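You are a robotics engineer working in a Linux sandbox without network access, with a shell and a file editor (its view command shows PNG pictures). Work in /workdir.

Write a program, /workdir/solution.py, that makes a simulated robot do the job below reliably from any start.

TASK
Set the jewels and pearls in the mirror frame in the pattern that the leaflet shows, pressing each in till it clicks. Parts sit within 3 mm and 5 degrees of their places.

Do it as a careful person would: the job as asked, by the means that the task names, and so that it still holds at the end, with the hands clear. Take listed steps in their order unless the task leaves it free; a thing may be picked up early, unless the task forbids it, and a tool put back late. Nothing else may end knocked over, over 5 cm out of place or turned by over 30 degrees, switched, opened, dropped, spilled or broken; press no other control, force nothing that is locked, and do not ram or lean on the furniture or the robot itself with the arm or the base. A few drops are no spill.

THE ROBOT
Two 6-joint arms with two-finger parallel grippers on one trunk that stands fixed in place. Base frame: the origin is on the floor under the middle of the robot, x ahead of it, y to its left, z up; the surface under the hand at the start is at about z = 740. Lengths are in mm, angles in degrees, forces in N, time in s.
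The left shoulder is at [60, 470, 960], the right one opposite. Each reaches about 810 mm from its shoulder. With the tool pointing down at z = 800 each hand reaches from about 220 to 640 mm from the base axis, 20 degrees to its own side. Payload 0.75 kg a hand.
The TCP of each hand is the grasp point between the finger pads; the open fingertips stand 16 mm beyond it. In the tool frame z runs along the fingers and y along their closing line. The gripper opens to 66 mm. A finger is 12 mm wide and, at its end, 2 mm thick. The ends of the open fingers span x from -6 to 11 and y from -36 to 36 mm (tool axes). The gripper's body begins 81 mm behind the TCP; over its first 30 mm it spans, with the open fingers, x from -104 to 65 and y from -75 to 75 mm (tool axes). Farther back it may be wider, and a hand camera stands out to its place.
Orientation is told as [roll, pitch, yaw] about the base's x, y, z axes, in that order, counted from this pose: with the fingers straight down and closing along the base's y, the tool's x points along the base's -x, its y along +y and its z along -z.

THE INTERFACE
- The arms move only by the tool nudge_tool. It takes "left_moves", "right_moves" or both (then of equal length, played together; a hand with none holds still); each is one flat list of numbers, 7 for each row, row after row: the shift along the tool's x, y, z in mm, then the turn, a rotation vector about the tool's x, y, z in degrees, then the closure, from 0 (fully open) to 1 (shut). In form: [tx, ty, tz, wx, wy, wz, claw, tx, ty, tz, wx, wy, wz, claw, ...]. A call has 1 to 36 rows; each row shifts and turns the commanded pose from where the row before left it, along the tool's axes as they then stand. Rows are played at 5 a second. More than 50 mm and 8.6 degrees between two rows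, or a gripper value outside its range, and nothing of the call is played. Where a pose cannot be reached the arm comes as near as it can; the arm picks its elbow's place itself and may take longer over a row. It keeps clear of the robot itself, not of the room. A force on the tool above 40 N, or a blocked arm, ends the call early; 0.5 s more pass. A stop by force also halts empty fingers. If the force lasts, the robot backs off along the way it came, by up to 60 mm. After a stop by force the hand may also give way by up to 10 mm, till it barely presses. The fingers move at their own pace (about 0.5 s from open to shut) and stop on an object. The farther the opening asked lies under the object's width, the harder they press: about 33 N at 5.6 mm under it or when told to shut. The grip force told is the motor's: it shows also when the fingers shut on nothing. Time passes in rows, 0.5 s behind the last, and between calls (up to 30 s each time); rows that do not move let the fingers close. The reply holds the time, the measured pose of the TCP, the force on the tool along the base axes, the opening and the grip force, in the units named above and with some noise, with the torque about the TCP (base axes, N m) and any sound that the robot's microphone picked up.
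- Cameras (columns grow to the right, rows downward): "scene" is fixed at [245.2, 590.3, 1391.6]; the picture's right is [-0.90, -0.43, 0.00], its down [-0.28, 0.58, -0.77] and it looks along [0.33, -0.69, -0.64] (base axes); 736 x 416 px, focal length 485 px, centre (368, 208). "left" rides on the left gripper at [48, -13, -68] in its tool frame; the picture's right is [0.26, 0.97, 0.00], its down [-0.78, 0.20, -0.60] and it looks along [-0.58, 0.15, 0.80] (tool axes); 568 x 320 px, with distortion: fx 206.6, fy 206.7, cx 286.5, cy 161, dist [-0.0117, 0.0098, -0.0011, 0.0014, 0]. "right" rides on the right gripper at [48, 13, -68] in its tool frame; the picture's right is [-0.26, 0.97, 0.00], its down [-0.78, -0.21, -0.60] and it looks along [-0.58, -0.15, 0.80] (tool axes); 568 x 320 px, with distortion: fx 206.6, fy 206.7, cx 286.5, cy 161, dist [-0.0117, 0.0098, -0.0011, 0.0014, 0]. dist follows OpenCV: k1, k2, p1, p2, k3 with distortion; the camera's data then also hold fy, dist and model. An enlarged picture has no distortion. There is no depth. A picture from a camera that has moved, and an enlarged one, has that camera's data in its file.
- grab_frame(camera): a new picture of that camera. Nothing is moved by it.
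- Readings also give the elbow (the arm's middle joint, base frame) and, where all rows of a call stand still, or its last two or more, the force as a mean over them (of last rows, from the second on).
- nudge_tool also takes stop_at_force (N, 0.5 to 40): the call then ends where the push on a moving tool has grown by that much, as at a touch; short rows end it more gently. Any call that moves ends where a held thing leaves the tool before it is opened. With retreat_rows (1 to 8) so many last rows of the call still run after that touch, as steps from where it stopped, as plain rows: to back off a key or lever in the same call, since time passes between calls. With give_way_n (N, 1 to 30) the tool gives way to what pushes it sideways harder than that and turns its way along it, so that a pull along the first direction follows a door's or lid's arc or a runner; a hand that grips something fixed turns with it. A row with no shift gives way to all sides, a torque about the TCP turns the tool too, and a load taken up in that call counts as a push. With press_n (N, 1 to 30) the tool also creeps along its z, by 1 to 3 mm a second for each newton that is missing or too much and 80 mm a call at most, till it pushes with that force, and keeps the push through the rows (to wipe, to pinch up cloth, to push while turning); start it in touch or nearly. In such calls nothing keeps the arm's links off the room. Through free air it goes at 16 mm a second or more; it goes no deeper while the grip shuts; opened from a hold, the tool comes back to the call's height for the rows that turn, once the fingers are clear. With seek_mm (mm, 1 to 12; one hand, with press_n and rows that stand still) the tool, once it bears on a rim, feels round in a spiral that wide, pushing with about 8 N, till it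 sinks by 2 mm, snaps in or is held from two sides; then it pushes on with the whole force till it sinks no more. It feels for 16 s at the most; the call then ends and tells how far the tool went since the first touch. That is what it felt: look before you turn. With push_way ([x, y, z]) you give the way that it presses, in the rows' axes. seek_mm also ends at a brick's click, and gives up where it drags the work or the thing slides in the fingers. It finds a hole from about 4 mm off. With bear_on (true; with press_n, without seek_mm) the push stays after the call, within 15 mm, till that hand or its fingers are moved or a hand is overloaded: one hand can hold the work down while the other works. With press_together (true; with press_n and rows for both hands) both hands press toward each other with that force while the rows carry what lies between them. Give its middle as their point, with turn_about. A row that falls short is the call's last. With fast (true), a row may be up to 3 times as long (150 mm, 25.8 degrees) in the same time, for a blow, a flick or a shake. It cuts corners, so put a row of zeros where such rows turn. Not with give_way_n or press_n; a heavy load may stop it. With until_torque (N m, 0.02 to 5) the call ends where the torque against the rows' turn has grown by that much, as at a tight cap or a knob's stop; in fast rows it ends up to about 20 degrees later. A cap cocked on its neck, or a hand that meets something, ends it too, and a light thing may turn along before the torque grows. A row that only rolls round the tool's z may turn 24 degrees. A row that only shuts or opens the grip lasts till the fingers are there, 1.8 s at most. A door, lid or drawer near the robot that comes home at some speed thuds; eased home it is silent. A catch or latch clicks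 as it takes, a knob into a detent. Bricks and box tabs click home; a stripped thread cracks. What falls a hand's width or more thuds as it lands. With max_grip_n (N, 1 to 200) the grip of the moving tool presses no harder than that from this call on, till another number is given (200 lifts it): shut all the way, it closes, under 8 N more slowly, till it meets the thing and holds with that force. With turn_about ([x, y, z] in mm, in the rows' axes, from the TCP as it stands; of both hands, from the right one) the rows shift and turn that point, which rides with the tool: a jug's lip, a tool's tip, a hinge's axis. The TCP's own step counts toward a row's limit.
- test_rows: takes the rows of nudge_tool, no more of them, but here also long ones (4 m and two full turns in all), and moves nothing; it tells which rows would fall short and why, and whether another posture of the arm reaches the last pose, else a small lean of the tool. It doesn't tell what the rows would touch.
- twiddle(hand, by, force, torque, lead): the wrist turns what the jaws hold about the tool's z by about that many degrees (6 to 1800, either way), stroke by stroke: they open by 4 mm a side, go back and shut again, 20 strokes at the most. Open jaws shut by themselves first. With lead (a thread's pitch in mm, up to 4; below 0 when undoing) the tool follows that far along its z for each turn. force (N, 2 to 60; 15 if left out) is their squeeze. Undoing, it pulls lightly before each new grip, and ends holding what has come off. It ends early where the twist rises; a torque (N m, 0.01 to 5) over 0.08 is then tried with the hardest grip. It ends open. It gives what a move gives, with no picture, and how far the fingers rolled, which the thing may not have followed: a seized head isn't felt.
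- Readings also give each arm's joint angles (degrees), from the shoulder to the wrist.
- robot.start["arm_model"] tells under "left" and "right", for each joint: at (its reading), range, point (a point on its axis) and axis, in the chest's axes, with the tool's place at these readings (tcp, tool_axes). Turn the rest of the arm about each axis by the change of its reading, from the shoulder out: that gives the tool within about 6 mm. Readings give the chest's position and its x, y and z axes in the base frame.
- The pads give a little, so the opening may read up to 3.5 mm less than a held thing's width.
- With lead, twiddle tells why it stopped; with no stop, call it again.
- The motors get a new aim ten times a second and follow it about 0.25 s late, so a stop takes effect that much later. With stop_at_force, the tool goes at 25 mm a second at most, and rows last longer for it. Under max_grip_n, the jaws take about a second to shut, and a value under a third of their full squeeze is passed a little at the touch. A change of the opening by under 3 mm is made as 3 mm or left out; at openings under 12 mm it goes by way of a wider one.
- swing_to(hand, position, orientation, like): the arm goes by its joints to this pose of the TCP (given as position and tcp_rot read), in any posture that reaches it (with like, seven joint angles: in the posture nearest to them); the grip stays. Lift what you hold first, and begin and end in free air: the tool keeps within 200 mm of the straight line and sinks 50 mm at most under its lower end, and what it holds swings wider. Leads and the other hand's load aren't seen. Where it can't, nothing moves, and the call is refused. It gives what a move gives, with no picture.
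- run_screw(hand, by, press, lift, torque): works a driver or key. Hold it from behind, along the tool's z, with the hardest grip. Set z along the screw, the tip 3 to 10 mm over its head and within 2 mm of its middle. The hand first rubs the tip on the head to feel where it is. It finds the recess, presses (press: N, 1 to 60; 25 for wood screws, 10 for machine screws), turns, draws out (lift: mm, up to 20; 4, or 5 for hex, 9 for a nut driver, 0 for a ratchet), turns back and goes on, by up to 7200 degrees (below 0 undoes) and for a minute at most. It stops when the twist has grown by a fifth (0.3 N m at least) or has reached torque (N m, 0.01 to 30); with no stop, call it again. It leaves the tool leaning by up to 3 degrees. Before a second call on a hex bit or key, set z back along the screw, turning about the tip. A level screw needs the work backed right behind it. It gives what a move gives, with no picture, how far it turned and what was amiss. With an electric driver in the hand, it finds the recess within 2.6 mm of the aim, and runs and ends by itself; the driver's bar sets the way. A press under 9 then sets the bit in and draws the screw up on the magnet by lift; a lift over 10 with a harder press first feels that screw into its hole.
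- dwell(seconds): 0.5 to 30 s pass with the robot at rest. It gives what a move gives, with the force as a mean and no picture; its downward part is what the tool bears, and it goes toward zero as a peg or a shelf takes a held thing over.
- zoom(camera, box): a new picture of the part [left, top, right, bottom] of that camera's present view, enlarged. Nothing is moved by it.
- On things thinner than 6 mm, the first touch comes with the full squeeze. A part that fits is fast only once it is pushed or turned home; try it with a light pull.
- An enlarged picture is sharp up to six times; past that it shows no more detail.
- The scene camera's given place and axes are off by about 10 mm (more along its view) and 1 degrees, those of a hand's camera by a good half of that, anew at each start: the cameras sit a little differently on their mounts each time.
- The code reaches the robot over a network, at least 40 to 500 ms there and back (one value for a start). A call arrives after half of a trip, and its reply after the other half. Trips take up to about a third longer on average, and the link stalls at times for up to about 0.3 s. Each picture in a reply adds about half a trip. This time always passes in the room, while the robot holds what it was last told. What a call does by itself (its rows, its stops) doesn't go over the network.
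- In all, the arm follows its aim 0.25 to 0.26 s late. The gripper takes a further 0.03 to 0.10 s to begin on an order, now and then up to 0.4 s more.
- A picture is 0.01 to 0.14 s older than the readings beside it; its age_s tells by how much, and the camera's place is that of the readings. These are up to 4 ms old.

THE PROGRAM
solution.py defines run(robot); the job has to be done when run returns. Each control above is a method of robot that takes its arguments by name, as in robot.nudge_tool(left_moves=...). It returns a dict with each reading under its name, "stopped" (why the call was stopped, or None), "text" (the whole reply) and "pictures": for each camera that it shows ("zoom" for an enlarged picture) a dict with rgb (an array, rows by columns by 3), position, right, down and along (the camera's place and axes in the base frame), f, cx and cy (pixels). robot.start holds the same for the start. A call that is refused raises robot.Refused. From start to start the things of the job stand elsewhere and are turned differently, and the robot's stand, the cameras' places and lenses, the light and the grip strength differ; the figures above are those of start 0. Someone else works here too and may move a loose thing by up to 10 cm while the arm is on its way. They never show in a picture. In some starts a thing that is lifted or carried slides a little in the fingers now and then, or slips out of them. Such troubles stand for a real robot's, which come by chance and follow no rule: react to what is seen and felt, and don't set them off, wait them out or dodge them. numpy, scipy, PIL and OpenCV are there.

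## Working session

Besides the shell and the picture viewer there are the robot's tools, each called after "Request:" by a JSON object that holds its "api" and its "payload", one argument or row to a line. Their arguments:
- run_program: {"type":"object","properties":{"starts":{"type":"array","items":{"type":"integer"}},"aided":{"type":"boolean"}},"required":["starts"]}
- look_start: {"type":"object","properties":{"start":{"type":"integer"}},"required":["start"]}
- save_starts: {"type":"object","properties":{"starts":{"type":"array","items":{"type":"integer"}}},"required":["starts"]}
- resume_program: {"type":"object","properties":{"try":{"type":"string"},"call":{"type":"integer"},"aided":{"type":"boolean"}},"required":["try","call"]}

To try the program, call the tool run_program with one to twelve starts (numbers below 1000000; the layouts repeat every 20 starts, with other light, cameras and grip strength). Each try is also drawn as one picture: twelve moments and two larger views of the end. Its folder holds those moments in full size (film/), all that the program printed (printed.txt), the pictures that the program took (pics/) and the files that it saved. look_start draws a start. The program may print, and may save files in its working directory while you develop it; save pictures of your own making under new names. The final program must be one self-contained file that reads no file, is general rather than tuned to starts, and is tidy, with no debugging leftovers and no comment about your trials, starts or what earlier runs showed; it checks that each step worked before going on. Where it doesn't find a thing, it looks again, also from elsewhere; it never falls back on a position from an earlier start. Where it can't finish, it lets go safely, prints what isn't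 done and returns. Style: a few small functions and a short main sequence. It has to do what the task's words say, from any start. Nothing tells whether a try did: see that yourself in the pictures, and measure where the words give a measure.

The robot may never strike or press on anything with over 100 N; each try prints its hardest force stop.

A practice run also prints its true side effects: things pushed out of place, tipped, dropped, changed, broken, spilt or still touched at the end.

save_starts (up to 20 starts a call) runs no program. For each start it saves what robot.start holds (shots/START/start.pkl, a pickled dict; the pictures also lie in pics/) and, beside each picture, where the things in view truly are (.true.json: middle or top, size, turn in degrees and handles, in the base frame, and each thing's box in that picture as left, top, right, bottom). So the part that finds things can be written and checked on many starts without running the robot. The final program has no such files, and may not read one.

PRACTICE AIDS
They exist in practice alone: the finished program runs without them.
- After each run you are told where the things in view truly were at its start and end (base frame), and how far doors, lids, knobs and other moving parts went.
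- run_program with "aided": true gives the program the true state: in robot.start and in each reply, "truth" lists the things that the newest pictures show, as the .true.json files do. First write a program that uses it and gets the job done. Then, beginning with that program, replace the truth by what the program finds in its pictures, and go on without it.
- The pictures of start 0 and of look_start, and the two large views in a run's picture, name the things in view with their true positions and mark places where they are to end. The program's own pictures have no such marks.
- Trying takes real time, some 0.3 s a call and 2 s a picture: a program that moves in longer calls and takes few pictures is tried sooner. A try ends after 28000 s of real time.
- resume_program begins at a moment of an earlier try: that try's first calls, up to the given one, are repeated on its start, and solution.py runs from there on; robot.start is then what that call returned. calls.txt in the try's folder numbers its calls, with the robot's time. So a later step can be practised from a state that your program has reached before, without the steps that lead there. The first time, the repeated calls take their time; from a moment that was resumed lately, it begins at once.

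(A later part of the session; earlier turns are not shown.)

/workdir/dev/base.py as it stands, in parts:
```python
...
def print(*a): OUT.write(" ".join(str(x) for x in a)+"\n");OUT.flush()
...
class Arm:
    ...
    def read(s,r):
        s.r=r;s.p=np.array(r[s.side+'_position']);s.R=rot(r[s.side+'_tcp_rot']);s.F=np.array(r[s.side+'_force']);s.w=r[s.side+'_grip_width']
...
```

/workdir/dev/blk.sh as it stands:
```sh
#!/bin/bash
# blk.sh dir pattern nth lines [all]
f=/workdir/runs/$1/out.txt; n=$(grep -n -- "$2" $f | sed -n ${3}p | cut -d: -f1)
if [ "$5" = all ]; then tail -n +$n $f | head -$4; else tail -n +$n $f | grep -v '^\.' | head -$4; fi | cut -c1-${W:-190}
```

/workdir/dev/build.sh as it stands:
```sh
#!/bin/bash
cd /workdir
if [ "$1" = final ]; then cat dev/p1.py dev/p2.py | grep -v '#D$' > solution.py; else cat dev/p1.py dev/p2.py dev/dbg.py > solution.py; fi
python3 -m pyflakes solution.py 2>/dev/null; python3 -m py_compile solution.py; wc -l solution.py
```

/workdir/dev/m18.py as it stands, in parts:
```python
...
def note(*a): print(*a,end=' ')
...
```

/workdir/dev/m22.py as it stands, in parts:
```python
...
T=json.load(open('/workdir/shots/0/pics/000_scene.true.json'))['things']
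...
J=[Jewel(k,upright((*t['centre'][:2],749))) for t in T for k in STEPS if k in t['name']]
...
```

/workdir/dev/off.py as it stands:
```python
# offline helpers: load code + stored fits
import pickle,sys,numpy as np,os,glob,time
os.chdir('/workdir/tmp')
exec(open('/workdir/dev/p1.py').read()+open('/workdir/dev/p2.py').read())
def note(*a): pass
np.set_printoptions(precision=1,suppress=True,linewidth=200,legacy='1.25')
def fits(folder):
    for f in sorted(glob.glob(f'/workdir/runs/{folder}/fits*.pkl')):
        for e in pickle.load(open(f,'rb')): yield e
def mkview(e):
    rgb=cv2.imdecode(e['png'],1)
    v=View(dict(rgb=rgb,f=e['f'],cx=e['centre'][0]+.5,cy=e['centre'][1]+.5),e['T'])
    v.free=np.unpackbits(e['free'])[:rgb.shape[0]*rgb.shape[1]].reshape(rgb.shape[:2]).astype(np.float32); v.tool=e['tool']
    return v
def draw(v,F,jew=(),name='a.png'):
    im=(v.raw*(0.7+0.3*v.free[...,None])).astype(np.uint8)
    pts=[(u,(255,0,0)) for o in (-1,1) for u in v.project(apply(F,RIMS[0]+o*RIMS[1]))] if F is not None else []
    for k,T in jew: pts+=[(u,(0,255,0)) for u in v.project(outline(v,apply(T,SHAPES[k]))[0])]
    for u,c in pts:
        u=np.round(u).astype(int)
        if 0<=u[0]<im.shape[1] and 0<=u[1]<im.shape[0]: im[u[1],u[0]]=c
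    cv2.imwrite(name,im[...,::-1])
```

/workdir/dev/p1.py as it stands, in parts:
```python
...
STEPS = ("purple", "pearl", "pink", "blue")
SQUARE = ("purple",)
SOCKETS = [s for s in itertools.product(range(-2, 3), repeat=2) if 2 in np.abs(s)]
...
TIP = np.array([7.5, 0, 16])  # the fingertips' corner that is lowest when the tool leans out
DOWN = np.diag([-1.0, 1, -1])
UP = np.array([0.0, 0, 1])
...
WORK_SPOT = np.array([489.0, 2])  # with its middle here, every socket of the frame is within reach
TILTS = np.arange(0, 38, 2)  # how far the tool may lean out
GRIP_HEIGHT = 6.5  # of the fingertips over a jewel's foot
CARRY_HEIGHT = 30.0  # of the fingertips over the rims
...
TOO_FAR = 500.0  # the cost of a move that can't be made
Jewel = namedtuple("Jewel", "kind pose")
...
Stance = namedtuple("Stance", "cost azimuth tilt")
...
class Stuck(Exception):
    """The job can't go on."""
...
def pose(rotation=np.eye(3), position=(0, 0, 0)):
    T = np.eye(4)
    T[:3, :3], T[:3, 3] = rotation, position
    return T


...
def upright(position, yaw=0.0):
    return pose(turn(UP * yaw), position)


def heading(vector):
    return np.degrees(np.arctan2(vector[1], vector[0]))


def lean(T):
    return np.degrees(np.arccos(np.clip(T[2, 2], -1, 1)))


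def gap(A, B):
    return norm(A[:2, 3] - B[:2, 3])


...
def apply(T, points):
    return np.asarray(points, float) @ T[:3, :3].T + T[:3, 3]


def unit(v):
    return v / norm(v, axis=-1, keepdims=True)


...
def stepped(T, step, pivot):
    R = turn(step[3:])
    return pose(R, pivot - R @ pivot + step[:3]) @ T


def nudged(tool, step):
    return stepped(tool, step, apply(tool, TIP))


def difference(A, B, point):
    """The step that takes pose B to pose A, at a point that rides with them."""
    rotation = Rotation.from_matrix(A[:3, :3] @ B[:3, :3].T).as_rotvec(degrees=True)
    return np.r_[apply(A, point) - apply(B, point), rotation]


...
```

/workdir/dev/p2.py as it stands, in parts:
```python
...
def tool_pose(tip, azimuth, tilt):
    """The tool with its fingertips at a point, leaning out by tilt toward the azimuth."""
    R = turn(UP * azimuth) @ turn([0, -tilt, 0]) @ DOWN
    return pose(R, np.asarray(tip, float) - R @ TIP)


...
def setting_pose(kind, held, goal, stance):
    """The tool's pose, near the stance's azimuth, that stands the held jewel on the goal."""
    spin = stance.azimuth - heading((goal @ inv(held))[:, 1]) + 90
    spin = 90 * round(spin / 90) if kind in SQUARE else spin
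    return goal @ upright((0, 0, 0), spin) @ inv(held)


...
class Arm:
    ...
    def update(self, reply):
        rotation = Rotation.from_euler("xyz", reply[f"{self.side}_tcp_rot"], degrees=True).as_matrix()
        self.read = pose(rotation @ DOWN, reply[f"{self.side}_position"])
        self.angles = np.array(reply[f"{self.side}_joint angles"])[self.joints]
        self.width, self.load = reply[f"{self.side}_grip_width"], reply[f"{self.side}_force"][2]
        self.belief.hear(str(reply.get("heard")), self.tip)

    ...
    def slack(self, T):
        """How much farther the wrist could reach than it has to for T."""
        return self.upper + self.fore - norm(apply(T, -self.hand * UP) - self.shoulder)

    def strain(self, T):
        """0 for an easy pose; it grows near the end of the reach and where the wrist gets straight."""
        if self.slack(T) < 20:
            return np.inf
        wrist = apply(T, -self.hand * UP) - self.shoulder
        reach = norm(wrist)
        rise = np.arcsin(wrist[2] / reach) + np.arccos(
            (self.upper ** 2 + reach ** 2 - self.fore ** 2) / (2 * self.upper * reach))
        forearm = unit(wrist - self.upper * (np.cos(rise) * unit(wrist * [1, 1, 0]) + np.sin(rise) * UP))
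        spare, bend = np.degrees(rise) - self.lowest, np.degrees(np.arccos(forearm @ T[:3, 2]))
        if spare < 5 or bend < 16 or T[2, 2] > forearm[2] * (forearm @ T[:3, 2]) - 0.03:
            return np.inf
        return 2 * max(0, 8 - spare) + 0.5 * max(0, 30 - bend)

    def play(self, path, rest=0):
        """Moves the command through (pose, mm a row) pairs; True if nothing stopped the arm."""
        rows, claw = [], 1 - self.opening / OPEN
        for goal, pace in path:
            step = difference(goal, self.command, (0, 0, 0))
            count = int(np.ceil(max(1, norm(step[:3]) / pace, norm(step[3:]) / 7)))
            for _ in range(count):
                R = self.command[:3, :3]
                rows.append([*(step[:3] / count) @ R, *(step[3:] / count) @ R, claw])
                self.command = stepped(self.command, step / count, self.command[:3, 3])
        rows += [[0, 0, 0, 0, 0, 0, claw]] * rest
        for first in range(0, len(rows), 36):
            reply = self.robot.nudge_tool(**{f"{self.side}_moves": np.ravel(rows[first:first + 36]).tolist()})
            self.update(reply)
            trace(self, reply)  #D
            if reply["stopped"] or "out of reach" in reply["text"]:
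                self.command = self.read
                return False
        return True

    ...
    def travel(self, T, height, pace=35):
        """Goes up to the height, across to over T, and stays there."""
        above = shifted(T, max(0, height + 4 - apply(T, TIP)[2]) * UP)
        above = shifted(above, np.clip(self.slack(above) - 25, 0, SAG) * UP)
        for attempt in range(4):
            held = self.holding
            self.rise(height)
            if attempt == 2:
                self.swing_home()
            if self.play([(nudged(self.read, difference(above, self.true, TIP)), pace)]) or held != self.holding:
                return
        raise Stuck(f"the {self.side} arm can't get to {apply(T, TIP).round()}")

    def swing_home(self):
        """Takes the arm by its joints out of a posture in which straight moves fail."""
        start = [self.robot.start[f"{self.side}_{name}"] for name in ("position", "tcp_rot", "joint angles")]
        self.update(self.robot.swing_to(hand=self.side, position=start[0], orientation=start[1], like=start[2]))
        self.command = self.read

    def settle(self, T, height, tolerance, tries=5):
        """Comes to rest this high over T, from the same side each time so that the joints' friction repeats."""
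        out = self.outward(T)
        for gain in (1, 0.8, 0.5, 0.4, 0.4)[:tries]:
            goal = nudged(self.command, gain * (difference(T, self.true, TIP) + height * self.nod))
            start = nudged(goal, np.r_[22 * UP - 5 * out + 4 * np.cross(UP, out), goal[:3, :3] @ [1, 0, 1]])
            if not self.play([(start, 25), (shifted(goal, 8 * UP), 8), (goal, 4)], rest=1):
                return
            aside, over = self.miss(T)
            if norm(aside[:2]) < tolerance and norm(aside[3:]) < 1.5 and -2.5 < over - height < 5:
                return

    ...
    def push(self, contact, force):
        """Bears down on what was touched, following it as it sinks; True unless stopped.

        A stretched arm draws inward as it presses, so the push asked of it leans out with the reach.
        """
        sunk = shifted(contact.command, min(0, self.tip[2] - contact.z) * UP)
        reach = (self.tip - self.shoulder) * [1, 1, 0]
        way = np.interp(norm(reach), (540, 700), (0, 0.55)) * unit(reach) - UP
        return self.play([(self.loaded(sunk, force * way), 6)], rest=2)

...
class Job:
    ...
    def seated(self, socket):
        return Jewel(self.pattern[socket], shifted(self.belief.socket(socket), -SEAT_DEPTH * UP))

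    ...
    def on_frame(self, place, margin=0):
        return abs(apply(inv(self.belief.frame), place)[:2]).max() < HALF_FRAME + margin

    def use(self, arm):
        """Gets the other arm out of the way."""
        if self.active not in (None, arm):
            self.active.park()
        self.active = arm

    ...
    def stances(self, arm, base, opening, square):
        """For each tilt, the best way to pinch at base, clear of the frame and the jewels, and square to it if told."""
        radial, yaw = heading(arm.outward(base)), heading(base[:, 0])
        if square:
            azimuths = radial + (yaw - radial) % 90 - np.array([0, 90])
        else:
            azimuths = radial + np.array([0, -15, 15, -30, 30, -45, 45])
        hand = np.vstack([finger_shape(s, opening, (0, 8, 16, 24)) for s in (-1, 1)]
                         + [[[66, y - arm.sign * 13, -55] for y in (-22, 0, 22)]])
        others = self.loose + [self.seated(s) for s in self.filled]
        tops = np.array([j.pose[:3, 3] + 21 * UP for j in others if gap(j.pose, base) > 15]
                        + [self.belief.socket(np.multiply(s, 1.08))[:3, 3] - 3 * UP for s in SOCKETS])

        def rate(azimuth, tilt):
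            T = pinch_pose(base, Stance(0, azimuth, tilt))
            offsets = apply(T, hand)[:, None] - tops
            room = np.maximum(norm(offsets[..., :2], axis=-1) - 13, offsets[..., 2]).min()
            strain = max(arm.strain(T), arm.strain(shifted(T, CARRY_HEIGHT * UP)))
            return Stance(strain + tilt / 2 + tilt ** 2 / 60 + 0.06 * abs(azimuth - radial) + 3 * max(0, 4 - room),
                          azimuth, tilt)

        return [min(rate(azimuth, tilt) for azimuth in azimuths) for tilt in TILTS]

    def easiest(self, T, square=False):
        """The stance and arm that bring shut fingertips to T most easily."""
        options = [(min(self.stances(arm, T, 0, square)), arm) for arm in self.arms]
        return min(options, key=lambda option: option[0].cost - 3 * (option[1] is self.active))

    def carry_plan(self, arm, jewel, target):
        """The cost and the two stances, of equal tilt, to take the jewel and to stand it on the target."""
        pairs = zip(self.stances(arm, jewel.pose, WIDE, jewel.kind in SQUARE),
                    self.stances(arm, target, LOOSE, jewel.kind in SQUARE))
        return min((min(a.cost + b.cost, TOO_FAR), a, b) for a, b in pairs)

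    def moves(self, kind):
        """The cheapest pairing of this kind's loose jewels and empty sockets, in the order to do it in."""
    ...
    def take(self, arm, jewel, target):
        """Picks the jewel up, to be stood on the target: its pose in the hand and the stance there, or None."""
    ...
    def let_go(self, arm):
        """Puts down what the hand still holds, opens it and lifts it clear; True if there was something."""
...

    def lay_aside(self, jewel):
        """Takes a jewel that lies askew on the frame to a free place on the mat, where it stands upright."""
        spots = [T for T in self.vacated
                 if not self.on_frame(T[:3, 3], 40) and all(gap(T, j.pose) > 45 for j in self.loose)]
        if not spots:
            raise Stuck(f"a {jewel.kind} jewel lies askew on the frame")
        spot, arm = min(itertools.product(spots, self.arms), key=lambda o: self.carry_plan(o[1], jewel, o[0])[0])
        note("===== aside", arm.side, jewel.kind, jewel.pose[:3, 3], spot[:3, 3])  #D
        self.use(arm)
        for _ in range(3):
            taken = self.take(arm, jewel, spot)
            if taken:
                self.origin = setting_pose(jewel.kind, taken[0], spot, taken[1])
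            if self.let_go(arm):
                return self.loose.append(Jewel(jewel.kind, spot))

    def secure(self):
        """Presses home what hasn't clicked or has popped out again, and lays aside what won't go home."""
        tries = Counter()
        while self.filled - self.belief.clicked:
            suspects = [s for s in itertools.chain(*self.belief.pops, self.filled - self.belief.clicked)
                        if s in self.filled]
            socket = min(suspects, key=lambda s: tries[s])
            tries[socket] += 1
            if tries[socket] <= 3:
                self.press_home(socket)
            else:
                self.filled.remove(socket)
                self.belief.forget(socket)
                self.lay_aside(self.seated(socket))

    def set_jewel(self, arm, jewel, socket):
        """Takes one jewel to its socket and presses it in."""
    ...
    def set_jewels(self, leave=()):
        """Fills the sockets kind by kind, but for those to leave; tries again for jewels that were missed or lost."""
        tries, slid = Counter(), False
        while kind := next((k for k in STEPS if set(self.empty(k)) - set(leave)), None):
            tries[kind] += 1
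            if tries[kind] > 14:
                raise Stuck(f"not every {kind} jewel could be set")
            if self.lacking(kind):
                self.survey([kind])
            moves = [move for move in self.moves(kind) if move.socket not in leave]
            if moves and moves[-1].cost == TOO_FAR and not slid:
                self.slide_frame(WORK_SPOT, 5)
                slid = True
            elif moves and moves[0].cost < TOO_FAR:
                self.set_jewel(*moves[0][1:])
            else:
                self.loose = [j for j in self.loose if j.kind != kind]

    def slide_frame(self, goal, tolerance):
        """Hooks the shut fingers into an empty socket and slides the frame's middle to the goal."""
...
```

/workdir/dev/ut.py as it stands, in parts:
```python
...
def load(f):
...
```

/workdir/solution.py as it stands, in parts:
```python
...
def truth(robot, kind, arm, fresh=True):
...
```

```bash
cd /workdir && cat > dev/m26.py <<'E'
exec(open('/workdir/dev/off.py').read())
class R: start=pickle.load(open('/workdir/shots/0/start.pkl','rb'))
job=Job(R); A=dict(zip(('left','right'),job.arms))
def bendof(self,T):
    wrist = apply(T, -self.hand * UP) - self.shoulder; reach = min(norm(wrist),self.upper+self.fore-.1)
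    rise = np.arcsin(wrist[2] / reach) + np.arccos((self.upper ** 2 + reach ** 2 - self.fore ** 2) / (2 * self.upper * reach))
    f = unit(wrist - self.upper * (np.cos(rise) * unit(wrist * [1, 1, 0]) + np.sin(rise) * UP))
    return np.degrees(np.arccos(f @ T[:3, 2])), f[2]*(f@T[:3,2])-T[2,2]
out=[];oor=[]
for run in sys.argv[1:]:
  for d in sorted(glob.glob('/workdir/runs/%s_start*'%run)):
    L=pickle.load(open(d+'/log.pkl','rb')); prev={}
    for e in L:
        s=e['side']
        if 'out of reach' in e['r']['text']: oor.append((d[-12:],round(e['r']['time']),e['tag'],e['r']['text'].split('as far as the arm can:')[1][:90]))
        if s in prev and e['tag'] in('travel','settle'):
            st=difference(e['cmd'],prev[s],(0,0,0))
            if norm(st[3:])>10 or norm(st[:3])>40:
                b=np.array([bendof(A[s],stepped(prev[s],st*f,prev[s][:3,3])) for f in np.linspace(0,1,13)])
                out.append((b[:,0].min(),b[:,1].min(),b[0,0],b[-1,0],d[-12:],round(e['r']['time']),e['tag'],s[0],np.array(e['r'][s+'_joint angles'])[4:]))
        prev[s]=e['cmd']
print(len(out),np.histogram([o[0] for o in out],[0,5,10,13,16,20,30,200])[0])
for o in sorted(out,key=lambda o:o[0])[:16]: print('%.0f %.2f ends %.0f %.0f'%o[:4],*o[4:])
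for o in oor: 
    if '136' not in o[0]: print(*o)
E
python3 dev/m26.py 015 016 018 019 | cut -c1-170
```

```text
3310 [   6    1    0    0    7  133 3163]
0 0.00 ends 0 31 019_start136 760 settle r [117.3 -32.  -72.9]
1 0.00 ends 37 33 019_start136 695 settle r [ 34.7   3.3 -40.9]
1 -0.01 ends 36 32 019_start136 749 settle r [ 67.4   1.3 -72.8]
1 0.01 ends 1 45 019_start136 721 travel r [ 0.8 44.2 -8.5]
1 0.01 ends 1 32 019_start136 710 settle r [ 20.    1.2 -23.9]
2 0.02 ends 3 32 019_start136 705 settle r [ 22.    2.1 -26.6]
8 0.09 ends 43 36 019_start137 578 settle r [-54.   36.2  95.5]
17 0.23 ends 36 31 015_start103 332 settle l [-41.6  31.4  72.3]
18 0.14 ends 31 49 019_start136 772 travel r [ 175.4  -22.1 -175.3]
18 0.18 ends 33 48 015_start110 675 travel r [ 17.2  49.3 -27.6]
19 0.25 ends 36 30 019_start134 412 settle l [-39.7  30.2  64. ]
19 0.27 ends 26 19 018_start131 858 settle l [ 3.8 19.  -1.4]
20 0.30 ends 20 35 018_start131 872 travel l [ 2.  34.2  0.4]
20 0.21 ends 35 42 016_start112 523 travel r [ 15.8  42.  -25.2]
20 0.18 ends 31 48 015_start106 670 travel r [ 12.6  47.6 -22.1]
21 0.22 ends 34 50 016_start122 631 travel r [ 15.4  50.2 -26.8]
```

```bash
cd /workdir && python3 - <<'E'
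s=open('dev/p2.py').read()
def rep(a,b,n=1):
    global s
    assert s.count(a)==n,(a,s.count(a))
    s=s.replace(a,b)
rep("(540, 700), (0, 0.55)","(540, 700), (0, 0.48)")
a=s.index('    def strain'); b=s.index('    def play')
s=s[:a]+'''    def posture(self, T):
        """For a pose, the degrees that the shoulder has to spare and by which the wrist is bent down."""
        wrist = apply(T, -self.hand * UP) - self.shoulder
        reach = min(norm(wrist), self.upper + self.fore - 1)
        rise = np.arcsin(wrist[2] / reach) + np.arccos(
            (self.upper ** 2 + reach ** 2 - self.fore ** 2) / (2 * self.upper * reach))
        forearm = unit(wrist - self.upper * (np.cos(rise) * unit(wrist * [1, 1, 0]) + np.sin(rise) * UP))
        down = T[2, 2] < forearm[2] * (forearm @ T[:3, 2]) - 0.03
        return np.degrees(rise) - self.lowest, np.degrees(np.arccos(forearm @ T[:3, 2])) * down

    def strain(self, T):
        """0 for an easy pose; it grows near the end of the reach and where the wrist gets straight."""
        spare, bend = self.posture(T)
        if self.slack(T) < 20 or spare < 5 or bend < 16:
            return np.inf
        return 2 * max(0, 8 - spare) + 0.5 * max(0, 30 - bend)

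    def route(self, goal, pace):
        """The path to a command. Where the wrist would get straight on the way, the tool is stood up."""
        step = difference(goal, self.command, TIP)
        worst = min((nudged(self.command, k / 10 * step) for k in range(1, 10)), key=lambda T: self.posture(T)[1])
        via = tool_pose(apply(worst, TIP), heading(worst[:, 1]) - 90, max(0, 150 - lean(worst)))
        return [(via, pace)] * int(self.posture(worst)[1] < 12) + [(goal, pace)]

'''+s[b:]
rep('''        for attempt in range(4):
            held = self.holding
            self.rise(height)
            if attempt == 2:
                self.swing_home()
            if self.play([(nudged(self.read, difference(above, self.true, TIP)), pace)]) or held != self.holding:
                return
''','''        self.rise(height)
        start, held = self.command, self.holding
        for attempt in range(4):
            if attempt == 2:
                self.play([(start, pace)])
                self.swing_home()
            goal = nudged(self.read, difference(above, self.true, TIP))
            if self.play(self.route(goal, pace)) or held != self.holding:
                return
            self.rise(height)
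''')
rep('''        self.update(self.robot.swing_to(hand=self.side, position=start[0], orientation=start[1], like=start[2]))
        self.command = self.read
''','''        with suppress(self.robot.Refused):
            self.update(self.robot.swing_to(hand=self.side, position=start[0], orientation=start[1], like=start[2]))
            self.command = self.read
''')
rep("if not self.play([(start, 25), (shifted","if not self.play([*self.route(start, 25), (shifted")
rep('''            return Stance(strain + tilt / 2 + tilt ** 2 / 60 + 0.06 * abs(azimuth - radial) + 3 * max(0, 4 - room),
                          azimuth, tilt)
''','''            twist = abs(azimuth - radial + 2 * arm.sign)
            return Stance(strain + tilt / 2 + tilt ** 2 / 60 + 0.06 * twist + 3 * max(0, 4 - room), azimuth, tilt)
''')
open('dev/p2.py','w').write(s)
E
cat > /tmp/t.py <<'E'
exec(open('/workdir/dev/off.py').read())
class R: start=pickle.load(open('/workdir/shots/0/start.pkl','rb'))
job=Job(R); a=job.arms[1]
a.command=tool_pose((486,-313,825),66,37)
r=a.route(tool_pose((490,-294,790),-23,36),25); print(len(r),lean(r[0][0]),apply(r[0][0],TIP),heading(r[0][0][:,1])-90)
c=a.command
for g,_ in r:
    st=difference(g,c,(0,0,0)); print([round(a.posture(stepped(c,st*f,c[:3,3]))[1]) for f in np.linspace(0,1,11)]); c=g
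print(a.posture(a.read), a.posture(job.arms[0].read), job.arms[0].posture(job.arms[0].read))
E
python3 /tmp/t.py; grep -h '^.travel\|^.rise' runs/019_start134/out.txt | head -4 | cut -c1-120
```

```text
2 173.389184434017 [ 487.6 -305.4  811. ] 30.40014272078625
[38, 36, 35, 34, 34, 35, 37, 39, 42, 45, 49]
[49, 44, 40, 36, 33, 30, 29, 29, 30, 32, 35]
(46.514553439003215, 86.55845895865409) (27.376177607956564, 107.9606271816948) (65.5487980108062, 97.34049553485815)
.travel l 2 tip [241.7 329.1 827.8] lag [ 1.7 -0.9  1.8 -0.1 -0.  -0.4] F [ 4.8 -3.4 -2.6] w 66.10
.travel l 6 tip [249.7 330.6 827. ] lag [-0.3  0.6  1.  -0.1 -0.1  0.2] F [-4.1  2.7  1.2] w 66.10
.travel l 8 tip [264.2 330.2 828. ] lag [-0.8  0.2  1.  -0.1 -0.2 -0.7] F [-5.1  2.7 -0.6] w 66.10
.travel r 11 tip [ 240.8 -326.7  828.8] lag [ 0.8  3.3  2.8  0.3 -0.2  0.3] F [ 3.8  4.  -0.1] w 66.10
```

```bash
cd /workdir && python3 - <<'E'
s=open('dev/p2.py').read()
def rep(a,b,n=1):
    global s
    assert s.count(a)==n,(a,s.count(a))
    s=s.replace(a,b)
rep("max(0, 150 - lean(worst))","max(0, lean(worst @ pose(DOWN)) - 30)")
rep('''        return [min(rate(azimuth, tilt) for azimuth in azimuths) for tilt in TILTS]
''','''        tilts = TILTS[TILTS <= FRAME_TILT] if self.on_frame(base[:3, 3]) else TILTS
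        return [min(rate(azimuth, tilt) for azimuth in azimuths) for tilt in tilts]
''')
rep('''        """Takes a jewel that lies askew on the frame to a free place on the mat, where it stands upright."""
        spots = [T for T in self.vacated
                 if not self.on_frame(T[:3, 3], 40) and all(gap(T, j.pose) > 45 for j in self.loose)]
        if not spots:
            raise Stuck(f"a {jewel.kind} jewel lies askew on the frame")
        spot, arm = min(itertools.product(spots, self.arms), key=lambda o: self.carry_plan(o[1], jewel, o[0])[0])
''','''        """Takes a jewel that lies askew on the frame, or far out, to a free place where one stood before."""
        spots = [T for T in self.vacated + [j.pose for j in self.misses]
                 if not self.on_frame(T[:3, 3], 40) and all(gap(T, j.pose) > 45 for j in self.loose)]
        cost, spot, arm = min(((self.carry_plan(a, jewel, T)[0], T, a) for T in spots for a in self.arms),
                              key=lambda option: option[0], default=(TOO_FAR, None, None))
        if cost == TOO_FAR:
            raise Stuck(f"a {jewel.kind} jewel lies where it can't be taken")
''')
rep('''            if moves and moves[-1].cost == TOO_FAR and not slid:
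                self.slide_frame(WORK_SPOT, 5)
                slid = True
            elif moves and moves[0].cost < TOO_FAR:
                self.set_jewel(*moves[0][1:])
            else:
                self.loose = [j for j in self.loose if j.kind != kind]
''','''            if moves and moves[-1].cost < TOO_FAR:
                self.set_jewel(*moves[0][1:])
            elif moves and self.easiest(moves[-1].jewel.pose, kind in SQUARE)[0].tilt > FRAME_TILT:
                self.lay_aside(moves[-1].jewel)
            elif moves and not slid:
                self.slide_frame(WORK_SPOT, 5)
                slid = True
            elif moves and moves[0].cost < TOO_FAR:
                self.set_jewel(*moves[0][1:])
            else:
                self.loose = [j for j in self.loose if j.kind != kind]
''')
open('dev/p2.py','w').write(s)
s=open('dev/p1.py').read()
rep('''TILTS = np.arange(0, 38, 2)  # how far the tool may lean out
''','''TILTS = np.arange(0, 48, 2)  # how far the tool may lean out
FRAME_TILT = 36  # beyond this its camera could touch the jewels in the frame
''')
open('dev/p1.py','w').write(s)
E
cat > dev/m27.py <<'E'
exec(open('/workdir/dev/m22.py').read().split('rng=')[0].replace('print(','(lambda *a:0)('))
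for i,p in ((15,(669.6,188)),(15,(711,203.6)),(15,(678,155.6)),(13,(657.7,66)),(13,(695,162)),(13,(696.7,104.7)),(13,(697,110)),(15,(686.8,159)),(13,(697.5,118)),(13,(663,94))):
  o=[]
  for yaw in ((-15,0,15) if i==15 else (0,)):
    K=list(J); K[i]=Jewel(J[i].kind,upright((*p,749),yaw)); job.loose=[j for j in K if STEPS.index(j.kind)>=STEPS.index(J[i].kind)]; job.filled={s for s in SOCKETS if STEPS.index(job.pattern[s])<STEPS.index(J[i].kind)}
    c,a,b=job.carry_plan(job.arms[0],K[i],J[i].pose); o.append('%.0f t%d az%.0f/%.0f'%(c,a.tilt,a.azimuth,b.azimuth))
  print(J[i].kind,p,o)
E
python3 dev/m27.py
```

```text
purple (669.6, 188) ['55 t26 az-15/0', '66 t30 az0/0', '105 t40 az15/0']
purple (711, 203.6) ['95 t38 az-15/0', '129 t44 az0/0', '500 t0 az-75/-90']
purple (678, 155.6) ['81 t34 az-15/0', '106 t40 az0/0', '500 t0 az-75/-90']
pearl (657.7, 66) ['149 t46 az-34/0']
pearl (695, 162) ['93 t38 az-26/-60']
pearl (696.7, 104.7) ['500 t0 az-75/-75']
pearl (697, 110) ['500 t0 az-74/-75']
purple (686.8, 159) ['94 t38 az-15/0', '121 t44 az0/0', '500 t0 az-75/-90']
pearl (697.5, 118) ['500 t0 az-74/-75']
pearl (663, 94) ['102 t40 az-32/0']
```

```bash
cd /workdir && python3 - <<'E'
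s=open('dev/p2.py').read()
def rep(a,b,n=1):
    global s
    assert s.count(a)==n,(a,s.count(a))
    s=s.replace(a,b)
a=s.index('    def lay_aside'); b=s.index('    def secure')
s=s[:a]+'''    def lay_aside(self, jewel):
        """Takes a jewel that lies askew or far out to a free place where one stood before; True if it got there."""
        spots = [T for T in self.vacated + [j.pose for j in self.misses]
                 if not self.on_frame(T[:3, 3], 40) and all(gap(T, j.pose) > 45 for j in self.loose)]
        cost, spot, arm = min(((self.carry_plan(a, jewel, T)[0], T, a) for T in spots for a in self.arms),
                              key=lambda option: option[0], default=(TOO_FAR, None, None))
        note("===== aside", cost, jewel.kind, jewel.pose[:3, 3], spot is not None and spot[:3, 3])  #D
        for _ in range(3 if cost < TOO_FAR else 0):
            self.use(arm)
            taken = self.take(arm, jewel, spot)
            if taken:
                self.origin = setting_pose(jewel.kind, taken[0], spot, taken[1])
            if self.let_go(arm):
                self.loose.append(Jewel(jewel.kind, spot))
                self.misses = [j for j in self.misses if gap(j.pose, spot) > 20]
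                return True
        self.misses.append(jewel)
        return False

'''+s[b:]
rep('''                self.lay_aside(self.seated(socket))
''','''                if not self.lay_aside(self.seated(socket)):
                    raise Stuck(f"the jewel at {socket} won't go home")
''')
rep('''            if moves and moves[-1].cost < TOO_FAR:
                self.set_jewel(*moves[0][1:])
            elif moves and self.easiest(moves[-1].jewel.pose, kind in SQUARE)[0].tilt > FRAME_TILT:
                self.lay_aside(moves[-1].jewel)
            elif moves and not slid:
                self.slide_frame(WORK_SPOT, 5)
                slid = True
            elif moves and moves[0].cost < TOO_FAR:
                self.set_jewel(*moves[0][1:])
            else:
                self.loose = [j for j in self.loose if j.kind != kind]
''','''            if not moves:
                self.loose = [j for j in self.loose if j.kind != kind]
            elif moves[-1].cost < TOO_FAR:
                self.set_jewel(*moves[0][1:])
            elif slid:
                self.lay_aside(moves[-1].jewel)
            else:
                self.slide_frame(WORK_SPOT, 5)
                slid = True
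''')
open('dev/p2.py','w').write(s)
E
sed -n '/def moves/,/def slide_plan/p' dev/p2.py
```

```text
    def moves(self, kind):
        """The cheapest pairing of this kind's loose jewels and empty sockets, in the order to do it in."""
        jewels, sockets = [j for j in self.loose if j.kind == kind], self.empty(kind)
        if not jewels:
            return []
        costs = np.array([[[self.carry_plan(arm, j, self.belief.socket(s))[0] for arm in self.arms]
                           for s in sockets] for j in jewels])
        doubts = np.array([[100 * self.doubted(j) + max(0, gap(j.pose, self.belief.frame) - 350)] for j in jewels])
        moves = [Move(costs[j, s].min(), self.arms[costs[j, s].argmin()], jewels[j], sockets[s])
                 for j, s in zip(*linear_sum_assignment(costs.min(2) + doubts))]
        return sorted(moves, key=lambda m: (m.cost == TOO_FAR, m.arm is not self.active, -m.cost))

    def slide_plan(self, socket, wanted):
```

```bash
cd /workdir && python3 - <<'E'
s=open('dev/p2.py').read()
def rep(a,b,n=1):
    global s
    assert s.count(a)==n,(a,s.count(a))
    s=s.replace(a,b)
rep("tries, slid = Counter(), False","tries, may_slide = Counter(), bool(leave)")
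rep('''            elif slid:
                self.lay_aside(moves[-1].jewel)
            else:
                self.slide_frame(WORK_SPOT, 5)
                slid = True
''','''            elif may_slide:
                self.slide_frame(WORK_SPOT, 5)
                may_slide = False
            else:
                self.lay_aside(moves[-1].jewel)
''')
open('dev/p2.py','w').write(s)
E
cat > dev/t_aside.py <<'E'

_set_jewels, _press, _home = Job.set_jewels, Job.press, Job.press_home
def _test(self, leave=()):
    global TILTS
    if leave:
        j = min((j for j in self.loose if j.kind == 'pearl'), key=lambda j: norm(j.pose[:2, 3] - [615, 155]))
        self.vacated.append(upright((675, 190, self.ground))); TILTS = np.array([42])
        note('!relay', self.lay_aside(j), truth(self.robot, None, None)); TILTS = np.arange(0, 48, 2); self.vacated = [upright(j.pose[:3, 3])]
        Job.press = lambda s, arm, contact, socket, limit: None if socket in _SKIP and _SKIP.pop(_SKIP.index(socket)) else _press(s, arm, contact, socket, limit)
    _set_jewels(self, leave)
_SKIP = [(2, -2)] * 4 + [(2, 1)] * 4 + [(-1, 2)] + [(-2, 1)] * 4
Job.set_jewels = _test
E
dev/build.sh; cat dev/t_aside.py >> solution.py
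```

```text
1395 solution.py
```

Request:
{"api": "run_program", "payload": {
  "starts": [136,138,139],
  "aided": true
}}

```text
start 136: the program ran to its end; ended at 1754 s after 1273 calls; force stops 0; side effects: none; picture: runs/020_start136/film.png
truly, at the start (base frame, mm): square purple jewel middle [485.0, 215.0, 758.0], turned -90.0 degrees; dome pearl middle [615.0, -235.0, 759.0], turned -90.0 degrees; round pink jewel middle [485.0, 275.0, 758.0], turned -90.0 degrees; dome pearl middle [615.0, 275.0, 759.0], turned -90.0 degrees; square purple jewel middle [550.0, 155.0, 758.0], turned -90.0 degrees; round blue jewel middle [550.0, -175.0, 758.0], turned -90.0 degrees; round blue jewel middle [485.0, 155.0, 758.0], turned -90.0 degrees; dome pearl middle [550.0, 275.0, 759.0], turned -90.0 degrees; dome pearl middle [550.0, 215.0, 759.0], turned -90.0 degrees; round pink jewel middle [550.0, -295.0, 758.0], turned -90.0 degrees; round pink jewel middle [485.0, -295.0, 758.0], turned -90.0 degrees; square purple jewel middle [615.0, -295.0, 758.0], turned -90.0 degrees; round blue jewel middle [550.0, -235.0, 758.0], turned -90.0 degrees; dome pearl middle [615.0, 155.0, 759.0], turned -90.0 degrees; round blue jewel middle [485.0, -235.0, 758.0], turned -90.0 degrees; square purple jewel middle [615.0, 215.0, 758.0], turned -90.0 degrees
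truly, at the end (base frame, mm): square purple jewel middle [476.0, 58.0, 769.0], turned -175.0 degrees; dome pearl middle [645.0, -50.0, 770.0], turned -74.0 degrees; round pink jewel middle [516.0, 61.0, 769.0], turned -113.0 degrees; dome pearl middle [638.0, 30.0, 770.0], turned -113.0 degrees; square purple jewel middle [635.0, 70.0, 769.0], turned -85.0 degrees; round blue jewel middle [608.0, -93.0, 769.0], turned -82.0 degrees; round blue jewel middle [595.0, 67.0, 769.0], turned -95.0 degrees; dome pearl middle [556.0, 64.0, 770.0], turned -113.0 degrees; dome pearl middle [482.0, -22.0, 770.0], turned -119.0 degrees; round pink jewel middle [641.0, -10.0, 769.0], turned -113.0 degrees; round pink jewel middle [528.0, -99.0, 769.0], turned -68.0 degrees; square purple jewel middle [648.0, -89.0, 769.0], turned -85.0 degrees; round blue jewel middle [479.0, 18.0, 769.0], turned -62.0 degrees; dome pearl middle [568.0, -96.0, 770.0], turned -99.0 degrees; round blue jewel middle [485.0, -62.0, 769.0], turned -75.0 degrees; square purple jewel middle [488.0, -102.0, 769.0], turned -177.0 degrees
Every jewel has clicked in its place.

start 138: the program ran to its end; ended at 1271 s after 1102 calls; force stops 0; side effects: none; picture: runs/020_start138/film.png
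truly, at the start (base frame, mm): square purple jewel middle [485.0, 215.0, 758.0], turned -90.0 degrees; dome pearl middle [615.0, -235.0, 759.0], turned -90.0 degrees; round pink jewel middle [485.0, 275.0, 758.0], turned -90.0 degrees; dome pearl middle [615.0, 275.0, 759.0], turned -90.0 degrees; square purple jewel middle [550.0, 155.0, 758.0], turned -90.0 degrees; round blue jewel middle [550.0, -175.0, 758.0], turned -90.0 degrees; round blue jewel middle [485.0, 155.0, 758.0], turned -90.0 degrees; dome pearl middle [550.0, 275.0, 759.0], turned -90.0 degrees; dome pearl middle [550.0, 215.0, 759.0], turned -90.0 degrees; round pink jewel middle [550.0, -295.0, 758.0], turned -90.0 degrees; round pink jewel middle [485.0, -295.0, 758.0], turned -90.0 degrees; square purple jewel middle [615.0, -295.0, 758.0], turned -90.0 degrees; round blue jewel middle [550.0, -235.0, 758.0], turned -90.0 degrees; dome pearl middle [615.0, 155.0, 759.0], turned -90.0 degrees; round blue jewel middle [485.0, -235.0, 758.0], turned -90.0 degrees; square purple jewel middle [615.0, 215.0, 758.0], turned -90.0 degrees
truly, at the end (base frame, mm): square purple jewel middle [476.0, 72.0, 769.0], turned 177.0 degrees; dome pearl middle [629.0, -57.0, 770.0], turned -62.0 degrees; round pink jewel middle [516.0, 69.0, 769.0], turned -123.0 degrees; dome pearl middle [634.0, 23.0, 770.0], turned -151.0 degrees; square purple jewel middle [467.0, -88.0, 769.0], turned 175.0 degrees; round blue jewel middle [587.0, -95.0, 769.0], turned -86.0 degrees; round blue jewel middle [596.0, 65.0, 769.0], turned -99.0 degrees; dome pearl middle [472.0, -8.0, 770.0], turned -128.0 degrees; dome pearl middle [556.0, 67.0, 770.0], turned -111.0 degrees; round pink jewel middle [631.0, -17.0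, 769.0], turned -102.0 degrees; round pink jewel middle [507.0, -90.0, 769.0], turned -72.0 degrees; square purple jewel middle [627.0, -97.0, 769.0], turned -93.0 degrees; round blue jewel middle [474.0, 32.0, 769.0], turned -65.0 degrees; dome pearl middle [547.0, -93.0, 770.0], turned -118.0 degrees; round blue jewel middle [469.0, -48.0, 769.0], turned -73.0 degrees; square purple jewel middle [636.0, 63.0, 769.0], turned -94.0 degrees
Every jewel has clicked in its place.

start 139: the program ran to its end; ended at 1294 s after 1096 calls; force stops 0; side effects: none; picture: runs/020_start139/film.png
truly, at the start (base frame, mm): square purple jewel middle [485.0, 215.0, 758.0], turned -90.0 degrees; dome pearl middle [615.0, -235.0, 759.0], turned -90.0 degrees; round pink jewel middle [485.0, 275.0, 758.0], turned -90.0 degrees; dome pearl middle [615.0, 275.0, 759.0], turned -90.0 degrees; square purple jewel middle [550.0, 155.0, 758.0], turned -90.0 degrees; round blue jewel middle [550.0, -175.0, 758.0], turned -90.0 degrees; round blue jewel middle [485.0, 155.0, 758.0], turned -90.0 degrees; dome pearl middle [550.0, 275.0, 759.0], turned -90.0 degrees; dome pearl middle [550.0, 215.0, 759.0], turned -90.0 degrees; round pink jewel middle [550.0, -295.0, 758.0], turned -90.0 degrees; round pink jewel middle [485.0, -295.0, 758.0], turned -90.0 degrees; square purple jewel middle [615.0, -295.0, 758.0], turned -90.0 degrees; round blue jewel middle [550.0, -235.0, 758.0], turned -90.0 degrees; dome pearl middle [615.0, 155.0, 759.0], turned -90.0 degrees; round blue jewel middle [485.0, -235.0, 758.0], turned -90.0 degrees; square purple jewel middle [615.0, 215.0, 758.0], turned -90.0 degrees
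truly, at the end (base frame, mm): square purple jewel middle [479.0, 60.0, 769.0], turned -175.0 degrees; dome pearl middle [648.0, -48.0, 770.0], turned -73.0 degrees; round pink jewel middle [519.0, 63.0, 769.0], turned -109.0 degrees; dome pearl middle [642.0, 32.0, 770.0], turned -95.0 degrees; square purple jewel middle [491.0, -99.0, 769.0], turned -177.0 degrees; round blue jewel middle [482.0, 20.0, 769.0], turned -72.0 degrees; round blue jewel middle [599.0, 69.0, 769.0], turned -91.0 degrees; dome pearl middle [559.0, 66.0, 770.0], turned -110.0 degrees; dome pearl middle [485.0, -20.0, 770.0], turned -115.0 degrees; round pink jewel middle [645.0, -8.0, 769.0], turned -136.0 degrees; round pink jewel middle [531.0, -97.0, 769.0], turned -67.0 degrees; square purple jewel middle [651.0, -88.0, 769.0], turned -87.0 degrees; round blue jewel middle [611.0, -91.0, 769.0], turned -75.0 degrees; dome pearl middle [571.0, -94.0, 770.0], turned -111.0 degrees; round blue jewel middle [488.0, -60.0, 769.0], turned -76.0 degrees; square purple jewel middle [639.0, 72.0, 769.0], turned -87.0 degrees
Every jewel has clicked in its place.
```

```bash
cd /workdir; python3 dev/sum.py 020 | grep -v ' slide \[' | cut -c1-200; grep -h '!relay' runs/020*/out.txt | grep -o '^.relay [A-Za-z]*\|pear(6[5-9][0-9][^)]*)'; grep -h -A8 '===== aside' runs/020*/out.txt | grep '^take' 
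```

```text
## 020_start136
  134s aside 104.64 pearl [625.7 158.5 752.7] [675.  190.  752.7] !relay False purp(485,215,758 y-90 t0) pear(615,-235,759 y-90 t0) pink(485,275,758 y-90 t0) pear(615
  154s left purple [623.5 215.8] (-2, -2) F purp(410,-81,772 y-172 t7) HF HF HF
  334s left purple [623.8 217.6] (-2, -2) F purp(411,-82,770 y-175 t0) HT
  430s right purple [ 622.9 -292.8] (2, -2) F purp(568,-65,772 y-85 t1) HF HF HF
  768s left pearl [624.6 280.5] (2, 1) F pear(557,53,771 y-111 t0) HF HF HF
  1226s left pink [489.  275.6] (-1, 2) F pink(433,80,770 y-112 t0) HT
  1426s right blue [ 551.6 -233.5] (-2, 1) F blue(479,17,770 y-66 t1) HF HF HF
  1690s right blue [ 493.9 -232.2] (-2, -1) T ! END [] [566.3 -15.6 765.7   4.6]
## 020_start138
  111s aside 104.64 pearl [620.5 155.4 752.6] [675.  190.  752.6] !relay True purp(485,215,758 y-90 t0) pear(615,-235,759 y-90 t0) pink(485,275,758 y-90 t0) pear(615,
  275s right purple [ 617.8 -292.1] (2, -2) F purp(566,-78,770 y-89 t1) HF HF HF
  521s left pearl [620.1 278.3] (2, 1) F pear(562,42,771 y-126 t0) HF HF HF
  781s left pink [487.5 276. ] (-1, 2) F pink(440,77,770 y-112 t1) HT
  1062s right blue [ 548.2 -236.6] (-2, 1) F blue(474,32,770 y-64 t0) HF HF HF
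  1218s right blue [ 483.7 -237.4] (-2, -1) T ! END [] [553.2 -15.3 765.6  -3.7]
## 020_start139
  79s aside 104.64 pearl [619.1 145.4 747.5] [675.  190.  747.5] !relay True purp(485,215,758 y-90 t0) pear(615,-235,759 y-90 t0) pink(485,275,758 y-90 t0) pear(615,
  241s right purple [ 612.5 -308.3] (2, -2) F purp(580,-60,772 y-87 t2) HF HF HF
  527s left pearl [622.7 271.8] (2, 1) F pear(573,59,771 y-110 t0) HF HF HF
  746s left pink [486.9 269. ] (-1, 2) F pink(451,90,770 y-109 t0) HT
  808s right pink [ 546.7 -307.9] (2, 0) F pink(575,18,771 y-119 t9) HT
  1090s right blue [ 539.9 -185.1] (-2, 1) F blue(482,20,770 y-71 t1) HF HF HF
  1240s right blue [ 480.9 -243. ] (-2, -1) T ! END [] [561.1 -23.4 762.4   3.5]
!relay False
!relay True
pear(672,191,759 y-85 t0)
!relay True
pear(675,197,759 y-84 t0)
take pearl 104.64 (52 az1 t42) (52 az6 t42)
take purple 59.77 (31 az-87 t28) (29 az0 t28)
take purple 65.58 (32 az4 t30) (33 az0 t30)
take pearl 43.44 (22 az-40 t24) (22 az-29 t24)
take blue 20.77 (10 az-47 t14) (10 az-24 t14)
take pearl 104.64 (52 az1 t42) (52 az6 t42)
take purple 46.68 (24 az1 t24) (23 az0 t24)
take pearl 54.29 (30 az-41 t26) (24 az-29 t26)
take blue 13.57 (7 az-47 t10) (7 az-33 t10)
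take pearl 104.64 (52 az-0 t42) (52 az6 t42)
take purple 41.39 (21 az4 t22) (20 az0 t22)
take pearl 55.76 (28 az-54 t28) (27 az-25 t28)
take blue 43.44 (22 az-47 t24) (22 az-33 t24)
```

```bash
cd /workdir && W=200 dev/blk.sh 020_start136 '===== aside' 1 14 all; echo; W=200 dev/blk.sh 020_start139 '=====.*pink.*(2, 0)' 1 70 all | grep -v '^.settle\|^.rise\|^.travel\|spot' | head -42
```

```text
===== aside 104.64 pearl [625.7 158.5 752.7] [675.  190.  752.7]
.travel l 138 tip [582.  169.  818.7] lag [-2.8  8.6 -8.9  1.3  0.7 -0.1] F [-7.7  6.3  2.2] w 46.10
   spot 16 [('pu', 621, 217), ('pe', 557, 280), ('pe', 560, 222), ('pe', 625, 158), ('pe', 628, 286)] d015
   jewel [621.2 156.4 754.4] [-4.  -1.2  1.6 -0.3 -0.2  2.6] 0.41 in hand [ 18.7 -13.9  90.3] d016 pear(615,155,759 y-90 t0)
take pearl 104.64 (52 az1 t42) (52 az6 t42)
.settle l 142 tip [623.9 156.5 774.6] lag [-2.  10.5 -9.5  1.5  0.4  0.1] F [-8.7  6.6  4.4] w 46.10
   jewel [619.5 156.3 754.2] [-1.7 -0.1 -0.1  0.  -0.  -0. ] 0.11 in hand [24.7  0.2 27.8] d017 pear(630,88,759 y-80 t0)
.grip l 144 tip [624.1 156.1 774.6] lag [-1.8 10.1 -9.5  1.5  0.4  0.1] F [-7.5  6.   3.8] w 46.10
.rise l 145 tip [626.7 151.8 786.3] lag [ -6.7  11.6 -30.1   2.5   1.9   0.1] F [-0.2  0.8 -6.1] w 46.10
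.rise l 146 tip [632.5 147.2 805.8] lag [ -5.4  10.3 -31.1   2.4   1.9   0.1] F [ 2.1 -1.  -5. ] w 46.10
.travel l 148 tip [582.4 163.4 803.6] lag [ -2.7   6.2 -20.2   1.6   0.9   0. ] F [ 9.5 -7.7 -6.3] w 46.10
   spot 16 [('pu', 566, 157), ('pu', 625, 215), ('pe', 561, 222), ('pe', 564, 286), ('pe', 634, 289), ('pe', 646, 85)] d018
   jewel [623.1 160.  752.3] [-2.6  1.5 -0.5  0.1  0.  -0.1] 0.13 in hand [10.4 -5.7 81.3] d019 pear(550,215,759 y-90 t0)
.grip l 150 tip [581.7 164.6 803. ] lag [ -3.3   7.4 -20.7   1.9   1.    0.1] F [ 9.5 -6.6 -4.1] w 46.10

===== right pink [ 546.7 -307.9] (2, 0)
   jewel [ 543.7 -305.6  750. ] [-0.1 -0.7  1.7 -0.   0.1 -3.1] 0.63 in hand [ 33.4 -16.6  83.1] d166 pink(550,-295,758 y-90 t0)
take pink 92.45 (42 az64 t36) (50 az43 t36)
   jewel [ 543.9 -305.1  749.4] [ 0.2  0.5 -0.6 -0.1  0.1 -0.4] 0.52 in hand [23.9  2.4 30.8] d167 pink(550,-295,758 y-90 t0)
   miss [ -4.   -3.8 -15.3  -0.9   1.8  -0.7]
.lower r 816 tip [ 543.9 -305.9  757. ] lag [-1.9  5.7  1.7  0.7  0.2  0.2] F [-6.4 -0.3  4.1] w 46.20
   jewel [ 543.8 -304.4  749.2] [-0.1  0.7 -0.2 -0.1  0.1  0.1] 0.53 in hand [11.   0.8 23.1] d168 pink(550,-295,758 y-90 t0)
   miss [-0.6  0.5 -1.3  0.   0.4  0.1]
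.grip r 818 tip [ 544.4 -306.3  756.5] lag [-1.4  5.3  1.2  0.9  0.3  0.1] F [-8.  -1.1  3. ] w 22.10
   jewel [ 545.1 -306.   749.4] [ 1.3 -1.7  0.3  0.3 -0.  -2.3] 0.56 in hand [11.2 -0.5 22.1] d169 pink(551,-297,759 y-95 t1)
   jewel [577.1  14.4 777.4] [-0.1  0.  -0.1  0.1 -0.2  0.3] 0.41 in hand [11.3 -0.5 22.2] d170 pink(578,23,789 y-116 t2)
   frame [-0.3 -1.4 -0.6 -0.  -0.1 -0.1] 0.54 d171
   foot [ 5.2  6.4 15.8] [-0.9 -0.9] aside [-2.1 -4.1  0.  -0.  -0.1  0.1] grip height [-0.7 -0.3  7.2]
   jewel [572.5   8.8 766.1] [-0.   0.2  0.   0.5 -0.   1.2] 0.38 in hand [11.1 -0.3 22.3] d172 pink(574,18,778 y-116 t1)
   frame [-0.3 -0.9 -0.2  0.1  0.1  0.1] 0.47 d173
   foot [0.9 1.4 4. ] [-0.6 -0.2] aside [-0.  -0.8  0.   0.   0.3 -0. ] grip height [-0.6 -0.5  7.2]
.touch r 834 tip [572.8   9.6 774.4] lag [ 1.1  3.1  2.6 -0.2  0.1 -0.1] F [-7.6 -6.9  3. ] w 22.10
.touch r 835 tip [573.4  10.7 773.9] lag [ 2.2  4.6  4.8  0.3 -0.2  0. ] F [-3.9 -3.4  3. ] w 22.10
.touch r 836 tip [573.1  10.8 773.3] lag [ 2.4  5.   6.7  0.4 -0.3 -0. ] F [0.4 0.4 2.5] w 22.10
   touched [2.3 3.4 3.8]
   sunk [2.3 3.4 3.8] pink(575,20,778 y-116 t1)
.push r 837 tip [572.6  10.7 773. ] lag [ 0.7  3.8 -0.9 -0.1  0.2  0.1] F [2.5 2.7 2. ] w 22.10
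   jewel [576.5   8.3 784.2] [ 0.1 -0.2  0.   0.1 -0.2  0.4] 0.49 in hand [11.1 -0.5 22.2] d174 pink(578,17,795 y-117 t1)
   frame [-0.1 -0.4 -0.2  0.1 -0.2  0.2] 0.55 d175
   foot [ 4.6  0.5 22. ] [-1.  -0.7] aside [-0.8  2.7  0.   0.4 -0.3  0.7] grip height [-0.8 -0.3  7.2]
   jewel [573.7   8.1 768. ] [-0.   0.2  0.   0.4  0.   1.1] 0.49 in hand [11.  -0.3 22.3] d176 pink(575,17,779 y-116 t1)
   frame [-0.1 -0.1 -0.1  0.2  0.1  0.1] 0.53 d177
   foot [1.9 0.4 5.6] [-0.6 -0.3] aside [-0.8  0.5  0.  -0.1  0.3 -0.2] grip height [-0.7 -0.5  7.2]
   jewel [572.6   8.  767.5] [ 0.1 -0.  -0.   0.1 -0.2 -0.7] 0.53 in hand [10.9 -0.4 22.4] d178 pink(574,17,779 y-116 t1)
   frame [ 0.3  0.1  0.1  0.2 -0.   0. ] 0.51 d179
   foot [0.5 0.2 4.9] [-0.3 -0.3] aside [ 0.4  0.7  0.  -0.1 -0.1  0.2] grip height [-0.8 -0.5  7.2]
.touch r 855 tip [571.6   7.6 772.5] lag [ 0.6  1.5  1.8 -0.1  0.3 -0. ] F [-9.8 -8.2  3.2] w 22.10
.touch r 856 tip [571.5   8.2 770.5] lag [1.1 2.4 2.3 0.2 0.2 0. ] F [-11.9 -11.    3.5] w 22.10
.touch r 857 tip [571.8   8.5 769.8] lag [1.8 3.1 4.1 0.2 0.1 0. ] F [2.9 1.7 2.5] w 22.10
.touch r 858 tip [572.2   8.5 768. ] lag [ 2.8  3.5  4.8  0.7 -0.3  0. ] F [-4.  -4.4  2.9] w 22.10
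   touched [ 1.2  1.  -1.7]
.push r 859 tip [572.2   8.3 768. ] lag [ 7.3  8.5 19.1  1.7 -1.5 -0. ] F [-3.8 -5.1  6.8] w 22.10
   sunk [ 1.1  0.7 -1.7] pink(574,17,772 y-116 t1)
.push r 861 tip [572.3   8.4 767.6] lag [11.7 13.2 32.2  2.9 -2.6  0. ] F [-4.  -3.4 11.5] w 22.10
.push r 862 tip [572.4   8.4 767.5] lag [14.3 16.  40.   3.6 -3.3 -0.2] F [ 1.1  0.9 14. ] w 22.10
.push r 864 tip [572.9   8.7 766.7] lag [17.4 19.  47.   4.3 -4.2 -0.3] F [14.3 12.5 15.8] w 22.10
.push r 865 tip [572.7   8.4 766.5] lag [20.  21.7 55.1  4.8 -4.8 -0.1] F [-0.7 -0.9 17.6] w 22.10
```

```bash
cd /workdir && dev/build.sh && tail -3 solution.py | cut -c1-100
```

```text
1395 solution.py
    finally:
        _pk.dump(_LOG, open('log.pkl', 'wb'))
        for k in range(0, len(_FITS), 20): _pk.dump(_FITS[k:k + 20], open('fits%02d.pkl' % (k // 20)
```

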